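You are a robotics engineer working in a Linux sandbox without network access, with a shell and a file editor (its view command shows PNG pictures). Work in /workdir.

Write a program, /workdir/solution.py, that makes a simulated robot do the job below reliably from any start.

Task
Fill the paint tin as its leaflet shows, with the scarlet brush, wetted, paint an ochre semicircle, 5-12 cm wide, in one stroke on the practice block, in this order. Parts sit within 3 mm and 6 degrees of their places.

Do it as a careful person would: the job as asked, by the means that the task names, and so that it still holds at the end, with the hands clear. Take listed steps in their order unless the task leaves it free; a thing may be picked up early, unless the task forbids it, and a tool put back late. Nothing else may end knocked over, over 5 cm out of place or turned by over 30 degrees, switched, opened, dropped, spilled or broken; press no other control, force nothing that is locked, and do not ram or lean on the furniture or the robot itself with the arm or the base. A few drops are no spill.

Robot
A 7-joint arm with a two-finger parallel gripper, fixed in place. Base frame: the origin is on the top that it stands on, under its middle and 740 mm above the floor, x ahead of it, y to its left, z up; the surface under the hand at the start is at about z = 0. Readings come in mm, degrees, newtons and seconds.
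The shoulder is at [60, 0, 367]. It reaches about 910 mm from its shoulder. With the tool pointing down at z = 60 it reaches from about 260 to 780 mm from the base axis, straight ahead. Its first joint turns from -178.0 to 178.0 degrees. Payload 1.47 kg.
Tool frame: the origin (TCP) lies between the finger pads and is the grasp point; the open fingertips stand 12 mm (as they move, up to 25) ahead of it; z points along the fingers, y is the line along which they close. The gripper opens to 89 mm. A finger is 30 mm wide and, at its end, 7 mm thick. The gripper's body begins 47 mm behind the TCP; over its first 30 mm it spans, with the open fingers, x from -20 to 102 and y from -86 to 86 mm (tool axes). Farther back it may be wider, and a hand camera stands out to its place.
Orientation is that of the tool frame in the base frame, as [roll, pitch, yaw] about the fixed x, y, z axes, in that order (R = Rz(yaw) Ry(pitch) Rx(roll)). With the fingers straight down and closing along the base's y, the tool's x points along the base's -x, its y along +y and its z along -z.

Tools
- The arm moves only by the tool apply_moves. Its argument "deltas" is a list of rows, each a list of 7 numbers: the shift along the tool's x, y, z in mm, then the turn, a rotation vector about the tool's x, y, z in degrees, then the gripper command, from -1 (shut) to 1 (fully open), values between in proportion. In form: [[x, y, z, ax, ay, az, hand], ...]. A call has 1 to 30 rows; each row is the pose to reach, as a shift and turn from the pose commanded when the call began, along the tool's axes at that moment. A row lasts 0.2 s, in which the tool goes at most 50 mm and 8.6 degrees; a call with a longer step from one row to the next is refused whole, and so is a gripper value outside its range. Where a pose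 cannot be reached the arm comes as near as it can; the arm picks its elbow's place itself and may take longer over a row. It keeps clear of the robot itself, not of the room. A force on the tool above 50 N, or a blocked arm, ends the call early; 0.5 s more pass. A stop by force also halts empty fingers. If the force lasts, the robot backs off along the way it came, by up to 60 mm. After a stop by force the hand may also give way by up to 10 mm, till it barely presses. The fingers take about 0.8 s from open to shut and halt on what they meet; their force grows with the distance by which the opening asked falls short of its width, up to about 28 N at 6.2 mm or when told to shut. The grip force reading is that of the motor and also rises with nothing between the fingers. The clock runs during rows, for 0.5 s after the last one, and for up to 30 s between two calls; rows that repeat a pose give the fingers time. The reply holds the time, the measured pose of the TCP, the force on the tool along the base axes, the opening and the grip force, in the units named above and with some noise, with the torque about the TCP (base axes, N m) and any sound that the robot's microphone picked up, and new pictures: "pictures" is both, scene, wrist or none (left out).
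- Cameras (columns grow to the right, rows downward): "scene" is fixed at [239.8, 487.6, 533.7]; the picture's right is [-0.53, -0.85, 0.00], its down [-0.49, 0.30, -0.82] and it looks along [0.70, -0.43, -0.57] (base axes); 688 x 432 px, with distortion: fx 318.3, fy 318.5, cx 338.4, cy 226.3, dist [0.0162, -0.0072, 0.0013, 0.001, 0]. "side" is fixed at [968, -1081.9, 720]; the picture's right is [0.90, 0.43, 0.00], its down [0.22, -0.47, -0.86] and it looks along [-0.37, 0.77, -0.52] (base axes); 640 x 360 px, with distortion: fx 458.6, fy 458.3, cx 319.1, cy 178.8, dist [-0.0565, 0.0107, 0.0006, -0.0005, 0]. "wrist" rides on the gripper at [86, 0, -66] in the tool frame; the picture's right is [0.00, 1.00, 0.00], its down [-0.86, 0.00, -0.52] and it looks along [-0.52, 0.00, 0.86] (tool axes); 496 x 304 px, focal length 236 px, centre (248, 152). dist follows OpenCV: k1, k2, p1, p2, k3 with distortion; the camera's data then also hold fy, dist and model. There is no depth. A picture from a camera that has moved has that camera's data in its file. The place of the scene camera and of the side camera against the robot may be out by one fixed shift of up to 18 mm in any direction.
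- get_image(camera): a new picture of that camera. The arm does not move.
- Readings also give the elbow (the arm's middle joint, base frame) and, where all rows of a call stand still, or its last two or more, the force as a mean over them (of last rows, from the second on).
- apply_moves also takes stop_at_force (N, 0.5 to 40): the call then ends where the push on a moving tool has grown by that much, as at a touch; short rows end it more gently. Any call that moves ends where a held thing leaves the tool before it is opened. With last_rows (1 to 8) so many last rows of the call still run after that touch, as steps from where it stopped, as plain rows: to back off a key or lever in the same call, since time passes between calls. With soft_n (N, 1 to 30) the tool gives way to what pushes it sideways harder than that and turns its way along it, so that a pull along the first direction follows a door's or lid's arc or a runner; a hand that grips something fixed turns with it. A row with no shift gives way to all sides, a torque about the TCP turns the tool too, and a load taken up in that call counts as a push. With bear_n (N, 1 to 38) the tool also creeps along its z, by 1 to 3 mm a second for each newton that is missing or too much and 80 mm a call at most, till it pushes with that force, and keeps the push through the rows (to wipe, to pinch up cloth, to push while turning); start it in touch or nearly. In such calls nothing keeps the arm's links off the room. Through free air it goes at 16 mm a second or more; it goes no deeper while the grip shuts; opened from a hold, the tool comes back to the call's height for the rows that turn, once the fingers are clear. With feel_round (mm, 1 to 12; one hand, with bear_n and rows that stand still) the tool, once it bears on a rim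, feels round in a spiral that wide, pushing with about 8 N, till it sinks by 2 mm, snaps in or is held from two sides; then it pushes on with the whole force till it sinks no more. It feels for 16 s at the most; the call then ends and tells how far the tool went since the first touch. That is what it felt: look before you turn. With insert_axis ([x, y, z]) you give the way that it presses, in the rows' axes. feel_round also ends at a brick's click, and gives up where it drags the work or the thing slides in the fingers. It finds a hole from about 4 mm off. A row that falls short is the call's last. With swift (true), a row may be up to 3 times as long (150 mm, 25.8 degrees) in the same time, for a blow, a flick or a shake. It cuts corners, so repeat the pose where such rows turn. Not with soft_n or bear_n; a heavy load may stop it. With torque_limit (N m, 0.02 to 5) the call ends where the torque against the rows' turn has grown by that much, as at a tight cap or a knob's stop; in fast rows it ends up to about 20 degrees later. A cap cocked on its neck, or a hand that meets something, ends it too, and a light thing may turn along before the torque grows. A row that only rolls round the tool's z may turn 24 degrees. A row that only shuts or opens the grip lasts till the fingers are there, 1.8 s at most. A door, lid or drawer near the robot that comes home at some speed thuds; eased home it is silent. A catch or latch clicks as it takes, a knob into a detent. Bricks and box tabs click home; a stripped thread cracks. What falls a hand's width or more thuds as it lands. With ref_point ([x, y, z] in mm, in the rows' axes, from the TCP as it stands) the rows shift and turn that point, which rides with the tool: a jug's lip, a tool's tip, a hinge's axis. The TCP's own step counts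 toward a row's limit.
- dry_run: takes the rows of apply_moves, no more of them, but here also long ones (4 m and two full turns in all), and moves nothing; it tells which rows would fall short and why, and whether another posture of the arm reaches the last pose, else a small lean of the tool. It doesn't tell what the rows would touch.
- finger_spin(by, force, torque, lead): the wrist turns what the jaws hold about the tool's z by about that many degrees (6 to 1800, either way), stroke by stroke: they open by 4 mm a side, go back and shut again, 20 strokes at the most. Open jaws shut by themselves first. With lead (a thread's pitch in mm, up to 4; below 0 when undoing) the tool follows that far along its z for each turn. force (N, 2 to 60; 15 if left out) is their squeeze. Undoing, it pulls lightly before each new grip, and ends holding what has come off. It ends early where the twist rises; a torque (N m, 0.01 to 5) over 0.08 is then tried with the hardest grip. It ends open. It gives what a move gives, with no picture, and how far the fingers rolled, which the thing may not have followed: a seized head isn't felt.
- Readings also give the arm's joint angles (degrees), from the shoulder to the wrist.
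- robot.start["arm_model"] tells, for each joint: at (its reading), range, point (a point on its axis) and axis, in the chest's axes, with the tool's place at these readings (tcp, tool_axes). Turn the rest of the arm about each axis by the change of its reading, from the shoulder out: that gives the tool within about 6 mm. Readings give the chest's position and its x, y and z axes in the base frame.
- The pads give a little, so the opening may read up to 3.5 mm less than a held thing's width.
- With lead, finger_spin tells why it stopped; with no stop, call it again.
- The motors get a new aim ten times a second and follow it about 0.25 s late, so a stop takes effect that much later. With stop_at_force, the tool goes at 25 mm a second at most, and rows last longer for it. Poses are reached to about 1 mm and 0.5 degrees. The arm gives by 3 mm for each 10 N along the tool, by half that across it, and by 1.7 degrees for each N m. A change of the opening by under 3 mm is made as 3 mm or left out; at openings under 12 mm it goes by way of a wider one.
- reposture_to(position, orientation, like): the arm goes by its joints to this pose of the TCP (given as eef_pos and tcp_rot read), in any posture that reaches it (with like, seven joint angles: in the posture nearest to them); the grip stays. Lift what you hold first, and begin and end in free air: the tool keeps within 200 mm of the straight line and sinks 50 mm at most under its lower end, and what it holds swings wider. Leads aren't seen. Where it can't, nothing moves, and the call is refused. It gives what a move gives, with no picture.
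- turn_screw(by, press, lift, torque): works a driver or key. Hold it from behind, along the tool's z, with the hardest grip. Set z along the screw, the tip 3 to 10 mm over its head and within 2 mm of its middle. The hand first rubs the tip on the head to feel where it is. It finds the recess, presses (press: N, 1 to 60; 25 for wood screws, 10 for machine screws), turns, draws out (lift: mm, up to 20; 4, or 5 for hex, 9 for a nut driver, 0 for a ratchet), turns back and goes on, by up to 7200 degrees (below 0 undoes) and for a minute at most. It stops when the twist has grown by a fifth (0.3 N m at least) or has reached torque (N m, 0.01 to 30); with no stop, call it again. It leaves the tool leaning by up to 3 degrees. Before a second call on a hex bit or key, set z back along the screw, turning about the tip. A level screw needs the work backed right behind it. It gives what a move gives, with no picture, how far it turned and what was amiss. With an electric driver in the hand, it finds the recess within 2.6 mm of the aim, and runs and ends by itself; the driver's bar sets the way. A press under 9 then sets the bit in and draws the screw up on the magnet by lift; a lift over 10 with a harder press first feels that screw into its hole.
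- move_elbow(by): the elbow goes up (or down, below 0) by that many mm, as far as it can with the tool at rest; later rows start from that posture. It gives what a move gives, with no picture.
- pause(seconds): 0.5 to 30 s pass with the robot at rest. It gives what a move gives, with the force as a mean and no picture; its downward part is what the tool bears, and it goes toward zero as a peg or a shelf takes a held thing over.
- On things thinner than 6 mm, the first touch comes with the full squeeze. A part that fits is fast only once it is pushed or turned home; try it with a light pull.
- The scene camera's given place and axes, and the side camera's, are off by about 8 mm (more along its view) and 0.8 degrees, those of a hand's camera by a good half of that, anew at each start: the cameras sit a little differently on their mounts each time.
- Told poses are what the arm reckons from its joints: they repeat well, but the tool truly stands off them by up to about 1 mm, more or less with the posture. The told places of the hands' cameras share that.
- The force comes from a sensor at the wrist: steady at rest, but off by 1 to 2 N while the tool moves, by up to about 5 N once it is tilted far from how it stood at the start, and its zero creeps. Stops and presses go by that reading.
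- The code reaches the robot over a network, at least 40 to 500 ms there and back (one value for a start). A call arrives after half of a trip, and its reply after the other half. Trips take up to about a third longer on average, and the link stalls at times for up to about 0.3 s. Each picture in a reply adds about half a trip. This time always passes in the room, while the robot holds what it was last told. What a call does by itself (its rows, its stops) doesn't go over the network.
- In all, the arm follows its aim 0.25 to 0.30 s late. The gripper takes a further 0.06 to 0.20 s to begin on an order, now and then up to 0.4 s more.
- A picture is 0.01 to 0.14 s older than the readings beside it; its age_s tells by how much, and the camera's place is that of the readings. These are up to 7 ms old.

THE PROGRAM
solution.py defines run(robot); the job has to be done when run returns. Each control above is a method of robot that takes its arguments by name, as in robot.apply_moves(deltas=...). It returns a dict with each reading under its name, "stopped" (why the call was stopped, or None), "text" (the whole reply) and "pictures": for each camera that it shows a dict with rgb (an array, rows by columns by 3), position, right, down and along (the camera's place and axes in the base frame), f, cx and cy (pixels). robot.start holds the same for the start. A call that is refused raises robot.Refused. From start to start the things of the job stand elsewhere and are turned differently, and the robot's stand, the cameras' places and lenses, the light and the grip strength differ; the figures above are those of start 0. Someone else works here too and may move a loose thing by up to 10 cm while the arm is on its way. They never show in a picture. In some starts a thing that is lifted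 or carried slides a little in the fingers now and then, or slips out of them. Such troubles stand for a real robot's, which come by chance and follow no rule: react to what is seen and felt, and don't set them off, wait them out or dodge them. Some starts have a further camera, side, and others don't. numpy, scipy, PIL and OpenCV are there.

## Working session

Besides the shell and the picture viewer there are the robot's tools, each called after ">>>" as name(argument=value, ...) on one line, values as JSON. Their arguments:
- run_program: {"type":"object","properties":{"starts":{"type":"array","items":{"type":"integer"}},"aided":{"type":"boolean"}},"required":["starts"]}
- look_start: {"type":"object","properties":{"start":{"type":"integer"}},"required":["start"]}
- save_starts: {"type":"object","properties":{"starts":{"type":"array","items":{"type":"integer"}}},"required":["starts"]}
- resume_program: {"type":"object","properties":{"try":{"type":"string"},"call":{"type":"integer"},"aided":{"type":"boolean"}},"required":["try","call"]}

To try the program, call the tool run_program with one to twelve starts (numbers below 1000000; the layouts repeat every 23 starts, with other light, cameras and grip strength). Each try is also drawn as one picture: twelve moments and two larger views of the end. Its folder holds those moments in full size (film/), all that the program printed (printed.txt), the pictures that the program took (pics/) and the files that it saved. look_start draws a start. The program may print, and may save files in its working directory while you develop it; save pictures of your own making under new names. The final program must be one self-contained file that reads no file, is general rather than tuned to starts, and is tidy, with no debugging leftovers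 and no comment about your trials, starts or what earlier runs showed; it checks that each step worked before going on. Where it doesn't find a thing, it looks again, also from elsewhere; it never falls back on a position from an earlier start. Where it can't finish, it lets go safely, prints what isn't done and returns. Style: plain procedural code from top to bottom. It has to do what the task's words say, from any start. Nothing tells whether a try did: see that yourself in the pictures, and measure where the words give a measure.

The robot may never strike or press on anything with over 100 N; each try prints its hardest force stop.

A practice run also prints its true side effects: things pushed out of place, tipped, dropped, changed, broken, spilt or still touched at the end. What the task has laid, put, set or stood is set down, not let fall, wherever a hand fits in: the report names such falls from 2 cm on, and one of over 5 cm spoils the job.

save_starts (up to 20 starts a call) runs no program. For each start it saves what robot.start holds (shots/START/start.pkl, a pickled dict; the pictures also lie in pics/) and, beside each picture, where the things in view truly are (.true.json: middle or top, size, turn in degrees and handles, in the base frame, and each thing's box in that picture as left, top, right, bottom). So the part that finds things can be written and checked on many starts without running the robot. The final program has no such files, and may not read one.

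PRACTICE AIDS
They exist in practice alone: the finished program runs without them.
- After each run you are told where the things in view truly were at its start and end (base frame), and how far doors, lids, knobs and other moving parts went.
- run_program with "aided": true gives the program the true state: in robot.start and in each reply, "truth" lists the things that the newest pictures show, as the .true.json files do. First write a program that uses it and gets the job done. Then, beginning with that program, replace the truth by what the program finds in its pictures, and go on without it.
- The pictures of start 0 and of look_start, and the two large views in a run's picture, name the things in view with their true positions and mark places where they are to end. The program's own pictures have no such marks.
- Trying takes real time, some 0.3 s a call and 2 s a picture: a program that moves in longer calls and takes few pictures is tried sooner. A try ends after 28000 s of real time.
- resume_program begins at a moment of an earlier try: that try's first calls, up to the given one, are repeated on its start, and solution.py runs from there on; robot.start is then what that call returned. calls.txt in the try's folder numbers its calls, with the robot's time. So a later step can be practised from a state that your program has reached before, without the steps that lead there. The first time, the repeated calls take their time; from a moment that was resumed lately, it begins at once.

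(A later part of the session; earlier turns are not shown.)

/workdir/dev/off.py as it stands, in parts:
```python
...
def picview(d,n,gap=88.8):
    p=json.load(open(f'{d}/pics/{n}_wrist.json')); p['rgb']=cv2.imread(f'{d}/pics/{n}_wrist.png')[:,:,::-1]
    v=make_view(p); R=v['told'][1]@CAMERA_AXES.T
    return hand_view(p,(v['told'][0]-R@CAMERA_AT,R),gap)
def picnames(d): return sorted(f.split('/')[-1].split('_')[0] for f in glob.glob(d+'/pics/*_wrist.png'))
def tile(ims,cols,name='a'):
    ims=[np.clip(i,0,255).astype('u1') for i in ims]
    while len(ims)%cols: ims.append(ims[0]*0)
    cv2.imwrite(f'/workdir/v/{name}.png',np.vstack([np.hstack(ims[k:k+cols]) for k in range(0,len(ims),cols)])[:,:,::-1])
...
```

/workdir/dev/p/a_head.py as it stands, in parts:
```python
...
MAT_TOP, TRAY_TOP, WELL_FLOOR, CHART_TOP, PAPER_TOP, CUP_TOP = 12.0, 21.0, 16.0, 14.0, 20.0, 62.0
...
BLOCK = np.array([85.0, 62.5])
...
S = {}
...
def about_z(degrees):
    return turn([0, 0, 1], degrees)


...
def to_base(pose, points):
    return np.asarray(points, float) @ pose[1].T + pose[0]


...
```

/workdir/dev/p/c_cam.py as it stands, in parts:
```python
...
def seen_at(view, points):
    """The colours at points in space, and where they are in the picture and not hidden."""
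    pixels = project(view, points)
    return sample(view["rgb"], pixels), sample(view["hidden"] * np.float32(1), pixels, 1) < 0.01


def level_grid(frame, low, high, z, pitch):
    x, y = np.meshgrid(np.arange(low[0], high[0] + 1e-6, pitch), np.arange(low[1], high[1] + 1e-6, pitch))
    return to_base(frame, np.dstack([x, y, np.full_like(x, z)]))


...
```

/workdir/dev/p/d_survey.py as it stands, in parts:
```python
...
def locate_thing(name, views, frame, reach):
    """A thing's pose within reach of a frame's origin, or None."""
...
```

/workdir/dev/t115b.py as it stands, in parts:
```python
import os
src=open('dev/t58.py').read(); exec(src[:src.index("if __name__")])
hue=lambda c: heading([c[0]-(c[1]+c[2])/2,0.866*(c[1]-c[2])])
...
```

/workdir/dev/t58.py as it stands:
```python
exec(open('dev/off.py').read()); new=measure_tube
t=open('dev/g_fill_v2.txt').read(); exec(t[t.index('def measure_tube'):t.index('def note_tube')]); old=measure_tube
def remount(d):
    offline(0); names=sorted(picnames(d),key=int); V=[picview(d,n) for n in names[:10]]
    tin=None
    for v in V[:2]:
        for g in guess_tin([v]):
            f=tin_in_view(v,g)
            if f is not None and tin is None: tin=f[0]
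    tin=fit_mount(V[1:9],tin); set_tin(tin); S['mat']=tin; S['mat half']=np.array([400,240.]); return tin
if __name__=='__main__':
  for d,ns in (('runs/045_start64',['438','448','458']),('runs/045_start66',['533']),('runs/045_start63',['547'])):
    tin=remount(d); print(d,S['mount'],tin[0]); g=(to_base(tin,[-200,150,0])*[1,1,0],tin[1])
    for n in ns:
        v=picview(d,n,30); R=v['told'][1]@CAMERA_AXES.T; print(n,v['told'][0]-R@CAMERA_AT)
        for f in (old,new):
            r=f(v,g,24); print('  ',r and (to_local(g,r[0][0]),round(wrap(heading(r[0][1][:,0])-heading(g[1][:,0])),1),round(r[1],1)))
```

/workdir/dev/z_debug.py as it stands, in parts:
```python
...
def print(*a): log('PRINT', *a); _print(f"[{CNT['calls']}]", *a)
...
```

View /workdir/v/a.png

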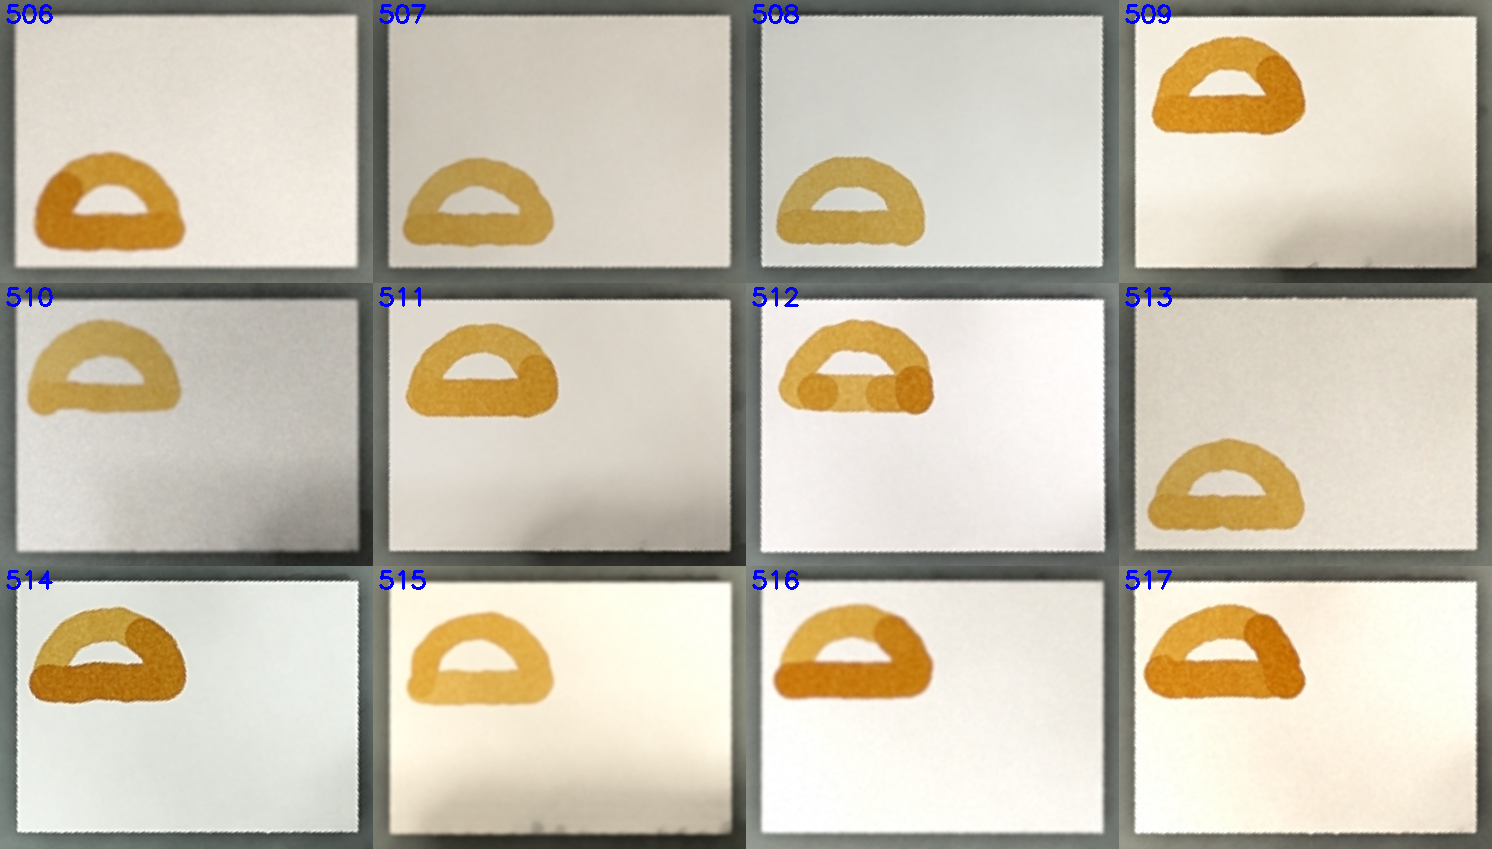

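View /workdir/v/b.png

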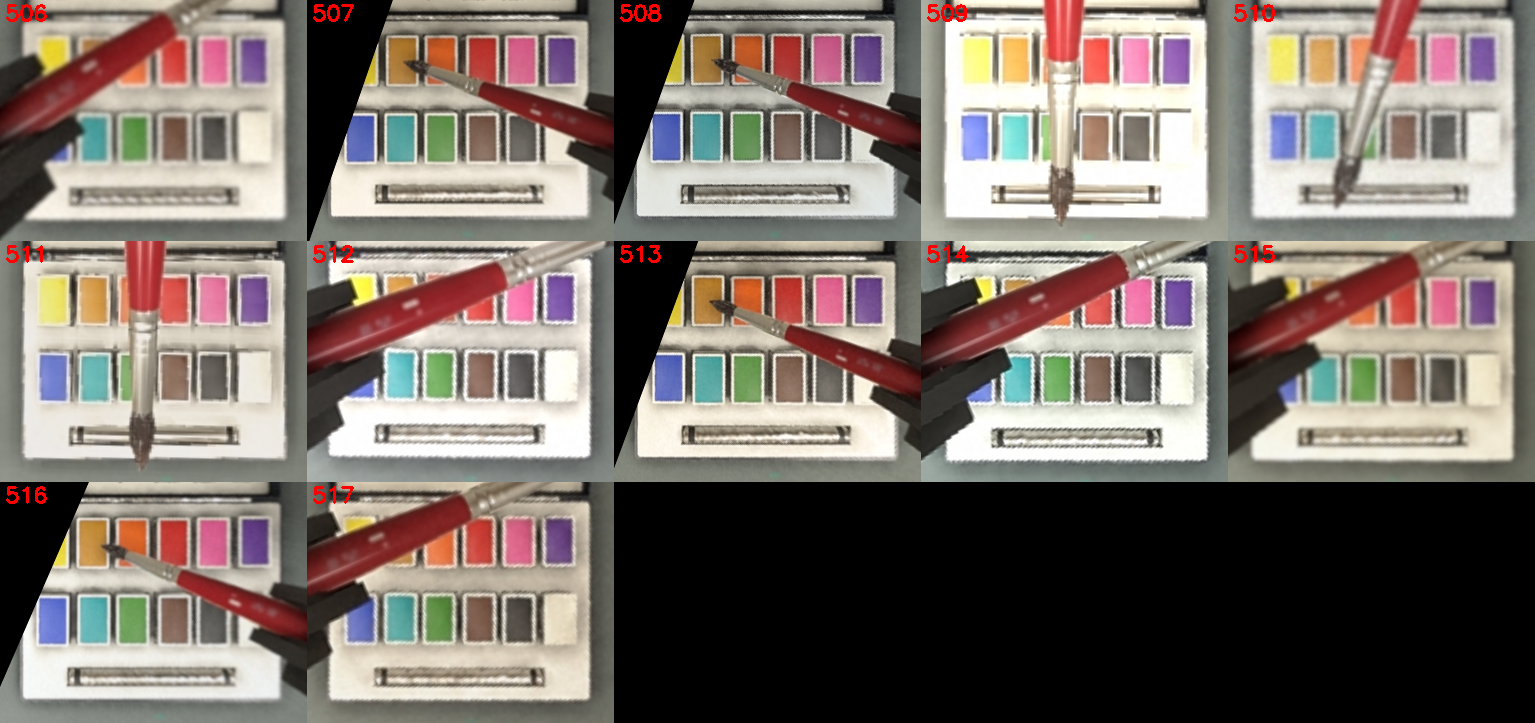

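```bash
cd /workdir && grep -n "def is_one_line" -A42 solution.py; grep -n "def make_stroke" -A75 solution.py
```

```text
2227:def is_one_line(rgb, excused):
2228-    """Whether a picture, at a pixel to the mm, shows a closed line of paint over 5 cm wide, and unbroken.
2229-
2230-    Where the tip has hopped, the line has a gap, a neck, or a narrow dark spot where its parts overlap.
2231-    """
2232-    line = warmth(rgb) > np.percentile(warmth(rgb)[~excused], 15) + 0.06
2233-    core = distance_transform_edt(np.pad(line | excused, 1))[1:-1, 1:-1] > 4.5
2234-    enclosed = binary_fill_holes(core) & ~line & ~excused
2235-    if enclosed.sum() < 80 or np.count_nonzero(line.sum(axis=0) > 3) < 55:
2236-        return False
2237-    density = np.log(np.median(rgb[enclosed, 1]) / (cv2.GaussianBlur(rgb[..., 1], (0, 0), 0.6) + 1))
2238-    broad = cv2.morphologyEx(density, cv2.MORPH_OPEN, cv2.getStructuringElement(cv2.MORPH_ELLIPSE, (11, 11)))
2239-    spots = density - broad > 0.47 * np.maximum(broad, np.median(density[core & ~excused]))
2240-    return np.sum(spots & core & ~excused) < 4
2241-
2242-
2243-def semicircle_shows():
2244-    """Look at the last figure on the block. Its two ends may overlap."""
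2245-    place, start = list(S["figures"].items())[-1]
2246-    set_opening(89)
2247-    view = find_again("block", 230)
2248-    points = level_grid(paper_frame(place), (-42, -30), (42, 30), 0, 1)
2249-    rgb, visible = seen_at(view, points)
2250-    return is_one_line(rgb, ~visible | (np.linalg.norm(points - start, axis=2) < 17))
2251-
2252-
2253-def paint():
2254-    """One try at the semicircle, on a blank place of the block: True once it shows there."""
2255-    if S["figures"] and semicircle_shows():
2256-        return True
2257-    find_again("block", 230)
2258-    find_again("cup", 190)
2259-    if not put_brush_away():
2260-        return False
2261-    take_brush(painting_grips())
2262-    steepen_brush()
2263-    wet_brush()
2264-    take_up_paint()
2265-    make_stroke()
2266-    return_brush()
2267-    return semicircle_shows()
2268-
2269-# ---------------------------------------------------------------- the job
2174:def make_stroke():
2175-    """The whole figure in one slow call, from above the paper to above it again."""
2176-    view = find_again("block", 230)
2177-    measure_brush(view)
2178-    if not tuft_is_ochre(view):
2179-        raise Trouble("the brush did not take up enough paint")
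2180-    plan = go_to_stage("stroke")
2181-    poses, S["figures"][S["figure place"]] = plan["poses"], plan["start"]
2182-    stopped = run_rows(poses + [(poses[-1][0] + 8 * UP, poses[-1][1])], stop_at_force=20)
2183-    lift_brush(STROKE_FEED - 1, PAPER_TOP)
2184-    if stopped:
2185-        raise Trouble("the stroke was cut short")
2186-
2187-
2188-def plan_laying(hold, pose, level):
2189-    """How to lay the brush down at a pose, or None. Where the hand cannot tilt enough, it is pressed level there."""
2190-    side, level_at, *pivot = hold
2191-    for lean in sorted(range(-45, 46), key=abs):
2192-        tool = lying_brush_tool((side, level_at + lean, *pivot), pose, level)
2193-        reach = plan_reach(*tool, 26, ("brush",), brush_balls(hold))
2194-        if reach is not None and hand_room(*tool, 10, ("clutter", "brush")) > 1:
2195-            return {**reach, "pose": pose, "force": 11 if lean else 4}
2196-    return None
2197-
2198-
2199-def plan_return(hold):
2200-    """How to lay the brush on its rests with the fingers between them, or None."""
2201-    along = hold[2] + hold[4]
2202-    home = to_base(S["brush home"], [np.clip(along, 93, 123) - along, 0, 0]), S["brush home"][1]
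2203-    return plan_laying(hold, home, BRUSH_LEVEL)
2204-
2205-
2206-def return_brush():
2207-    """Lay the brush on its rests; where its hold does not allow that, on a free place, to be taken anew."""
2208-    plan = plan_return(S["hold"])
2209-    for place in free_places(100):
2210-        plan = plan or plan_laying(S["hold"], (place * [1, 1, 0], S["brush home"][1]), place[2] + 15)
2211-    carry_to(plan)
2212-    touch_down(*plan["tool"], plan["force"], 1.5)
2213-    let_go(26)
2214-    set_thing("brush", plan["pose"])
2215-
2216-
2217-def put_brush_away():
2218-    """See that the brush lies on its rests, and put it there if it does not."""
2219-    find_again("brush", 200)
2220-    if brush_on_rests():
2221-        return True
2222-    take_brush([plan for plan in brush_grips([BRUSH_GRIP, 72, 130]) if plan_return(plan["hold"])])
2223-    return_brush()
2224-    return False
2225-
2226-
2227-def is_one_line(rgb, excused):
2228-    """Whether a picture, at a pixel to the mm, shows a closed line of paint over 5 cm wide, and unbroken.
2229-
2230-    Where the tip has hopped, the line has a gap, a neck, or a narrow dark spot where its parts overlap.
2231-    """
2232-    line = warmth(rgb) > np.percentile(warmth(rgb)[~excused], 15) + 0.06
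2233-    core = distance_transform_edt(np.pad(line | excused, 1))[1:-1, 1:-1] > 4.5
2234-    enclosed = binary_fill_holes(core) & ~line & ~excused
2235-    if enclosed.sum() < 80 or np.count_nonzero(line.sum(axis=0) > 3) < 55:
2236-        return False
2237-    density = np.log(np.median(rgb[enclosed, 1]) / (cv2.GaussianBlur(rgb[..., 1], (0, 0), 0.6) + 1))
2238-    broad = cv2.morphologyEx(density, cv2.MORPH_OPEN, cv2.getStructuringElement(cv2.MORPH_ELLIPSE, (11, 11)))
2239-    spots = density - broad > 0.47 * np.maximum(broad, np.median(density[core & ~excused]))
2240-    return np.sum(spots & core & ~excused) < 4
2241-
2242-
2243-def semicircle_shows():
2244-    """Look at the last figure on the block. Its two ends may overlap."""
2245-    place, start = list(S["figures"].items())[-1]
2246-    set_opening(89)
2247-    view = find_again("block", 230)
2248-    points = level_grid(paper_frame(place), (-42, -30), (42, 30), 0, 1)
2249-    rgb, visible = seen_at(view, points)
```

View /workdir/runs/108_start507/film.png

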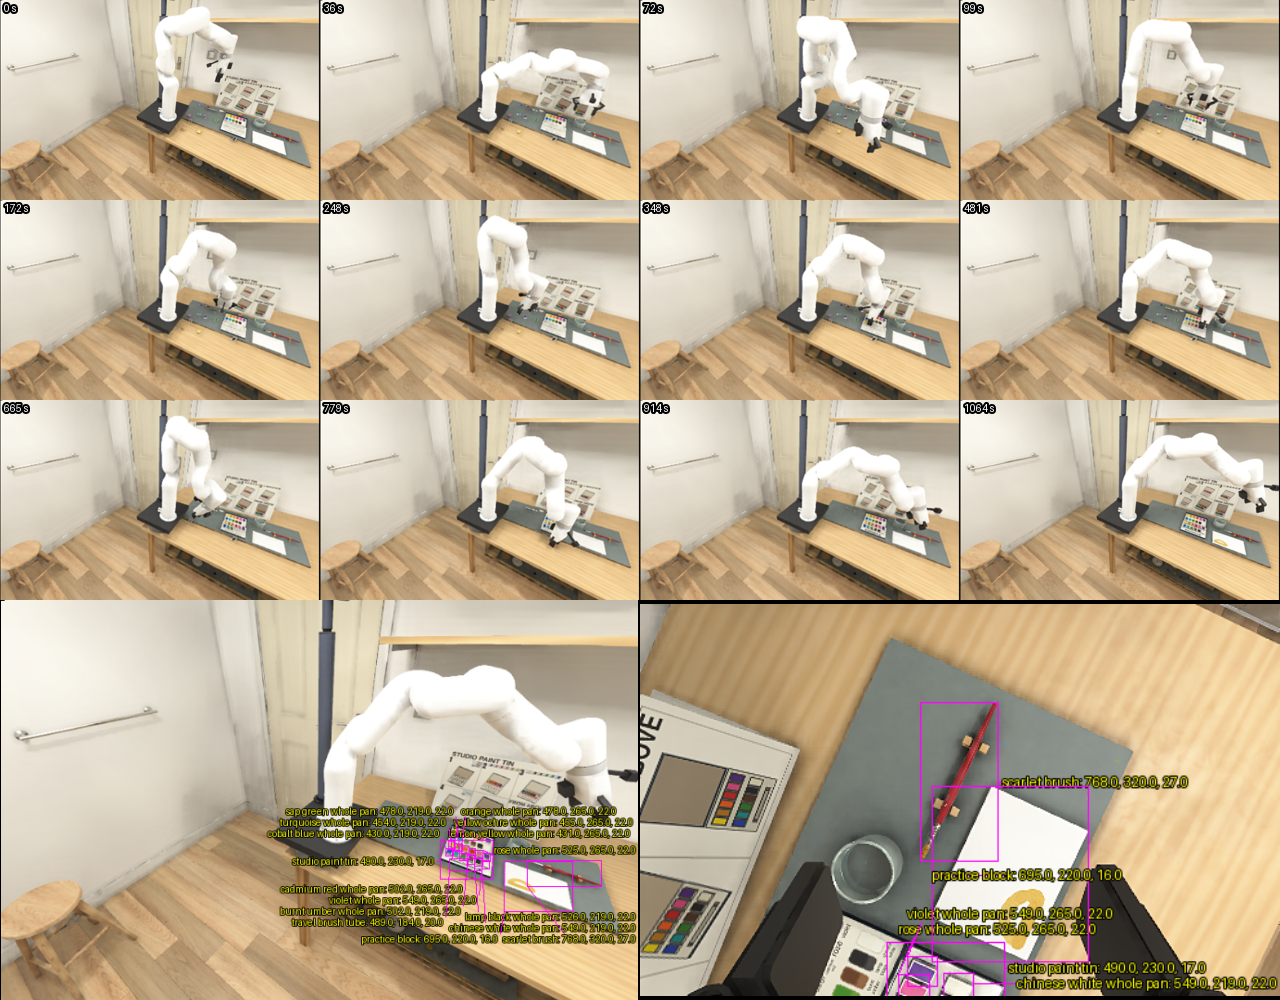

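```bash
cd /workdir; cat > dev/t130.py <<'EOF'
import os
src=open('dev/t58.py').read(); exec(src[:src.index("if __name__")])
ims=[]
for d in sys.argv[1:]:
    n=d.split('start')[1]; names=sorted(picnames(d),key=int)
    tin=remount(d); S['figures']={}
    guess=(to_base(tin,[205,-10,0])*[1,1,0],tin[1])
    for nm in names[::-1][1:8]:
        v=picview(d,nm); blk=locate_thing('block',[v],guess,60)
        if blk is not None and seen_at(v,level_grid(blk,-BLOCK,BLOCK,PAPER_TOP,4))[1].mean()>0.9: break
    blk=(blk[0],blk[1]@about_z(180*(blk[1][:,0]@tin[1][:,0]<0)))
    im=seen_at(v,level_grid(blk,-BLOCK,BLOCK,PAPER_TOP,0.2))[0][::-1].copy()
    w=(im[...,0]-im[...,2])/(im.sum(axis=2)+30)
    m=cv2.morphologyEx(((w>np.median(w)+0.07)&(im[...,0]>100)).astype('u1'),cv2.MORPH_OPEN,np.ones((19,19),'u1'))
    ys,xs=np.nonzero(m); cy,cx=(ys.min()+ys.max())//2,(xs.min()+xs.max())//2
    im=np.pad(im,((100,100),(100,100),(0,0)),mode='edge')[cy+100-140:cy+100+140,cx+100-220:cx+100+220].copy()
    g=cv2.GaussianBlur(im[...,1].astype('f4'),(0,0),2.5)
    den=np.log(np.percentile(g,75)/(g+1))
    c=cv2.applyColorMap(np.clip(den*300,0,255).astype('u1'),cv2.COLORMAP_TURBO)[...,::-1].astype(im.dtype).copy()
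    row=140+int((ys.max()-cy))-45
    print(n,'base profile',np.round(den[row,30:410:15],2))
    cv2.putText(im,n,(5,22),0,0.8,(0,0,255),2); ims+= [im,c]
tile(ims,2,'c')
EOF
python3 dev/t130.py runs/108_start512 runs/108_start517 runs/108_start514; tail -25 runs/108_start512/calls.txt | cut -c1-200
```

```text
512 base profile [0.08 0.3  0.3  0.39 0.5  0.48 0.47 0.5  0.5  0.49 0.33 0.28 0.31 0.32 0.32 0.47 0.47 0.47 0.49 0.48 0.63 0.64 0.66 0.62 0.59 0.64]
517 base profile [0.58 0.6  0.59 0.56 0.57 0.57 0.56 0.57 0.57 0.57 0.57 0.58 0.58 0.57 0.58 0.59 0.56 0.52 0.53 0.59 0.7  0.74 0.74 0.73 0.76 0.75]
514 base profile [0.68 0.67 0.75 0.66 0.66 0.65 0.74 0.74 0.67 0.65 0.69 0.7  0.71 0.68 0.63 0.69 0.69 0.66 0.69 0.67 0.73 0.66 0.65 0.62 0.67 0.66]
482 857.1 s apply_moves
483 862.7 s apply_moves
484 867.9 s apply_moves
485 869.3 s apply_moves
486 870.7 s reposture_to
487 872.1 s reposture_to
488 872.9 s apply_moves
489 876.8 s reposture_to
490 885.3 s apply_moves
491 886.9 s apply_moves
492 887.9 s reposture_to
493 889.8 s reposture_to
494 891.5 s reposture_to
495 892.4 s reposture_to
496 893.5 s apply_moves
497 898.5 s apply_moves
498 899.9 s apply_moves
499 901.1 s apply_moves
500 902.7 s apply_moves
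501 904.8 s reposture_to
502 906.7 s reposture_to
503 907.5 s apply_moves
504 909.5 s reposture_to
505 910.3 s apply_moves
506 913.0 s apply_moves
```

View /workdir/v/c.png

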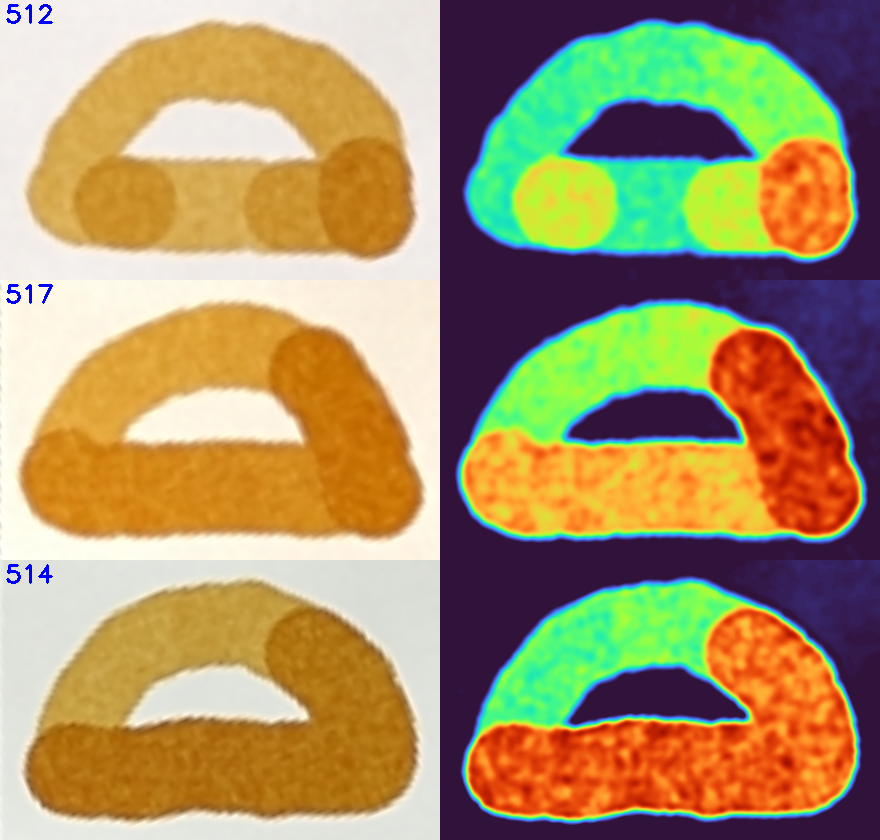

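```bash
cd /workdir; cmp solution.py dev/sol_v13.py && echo same
```

```text
same
```

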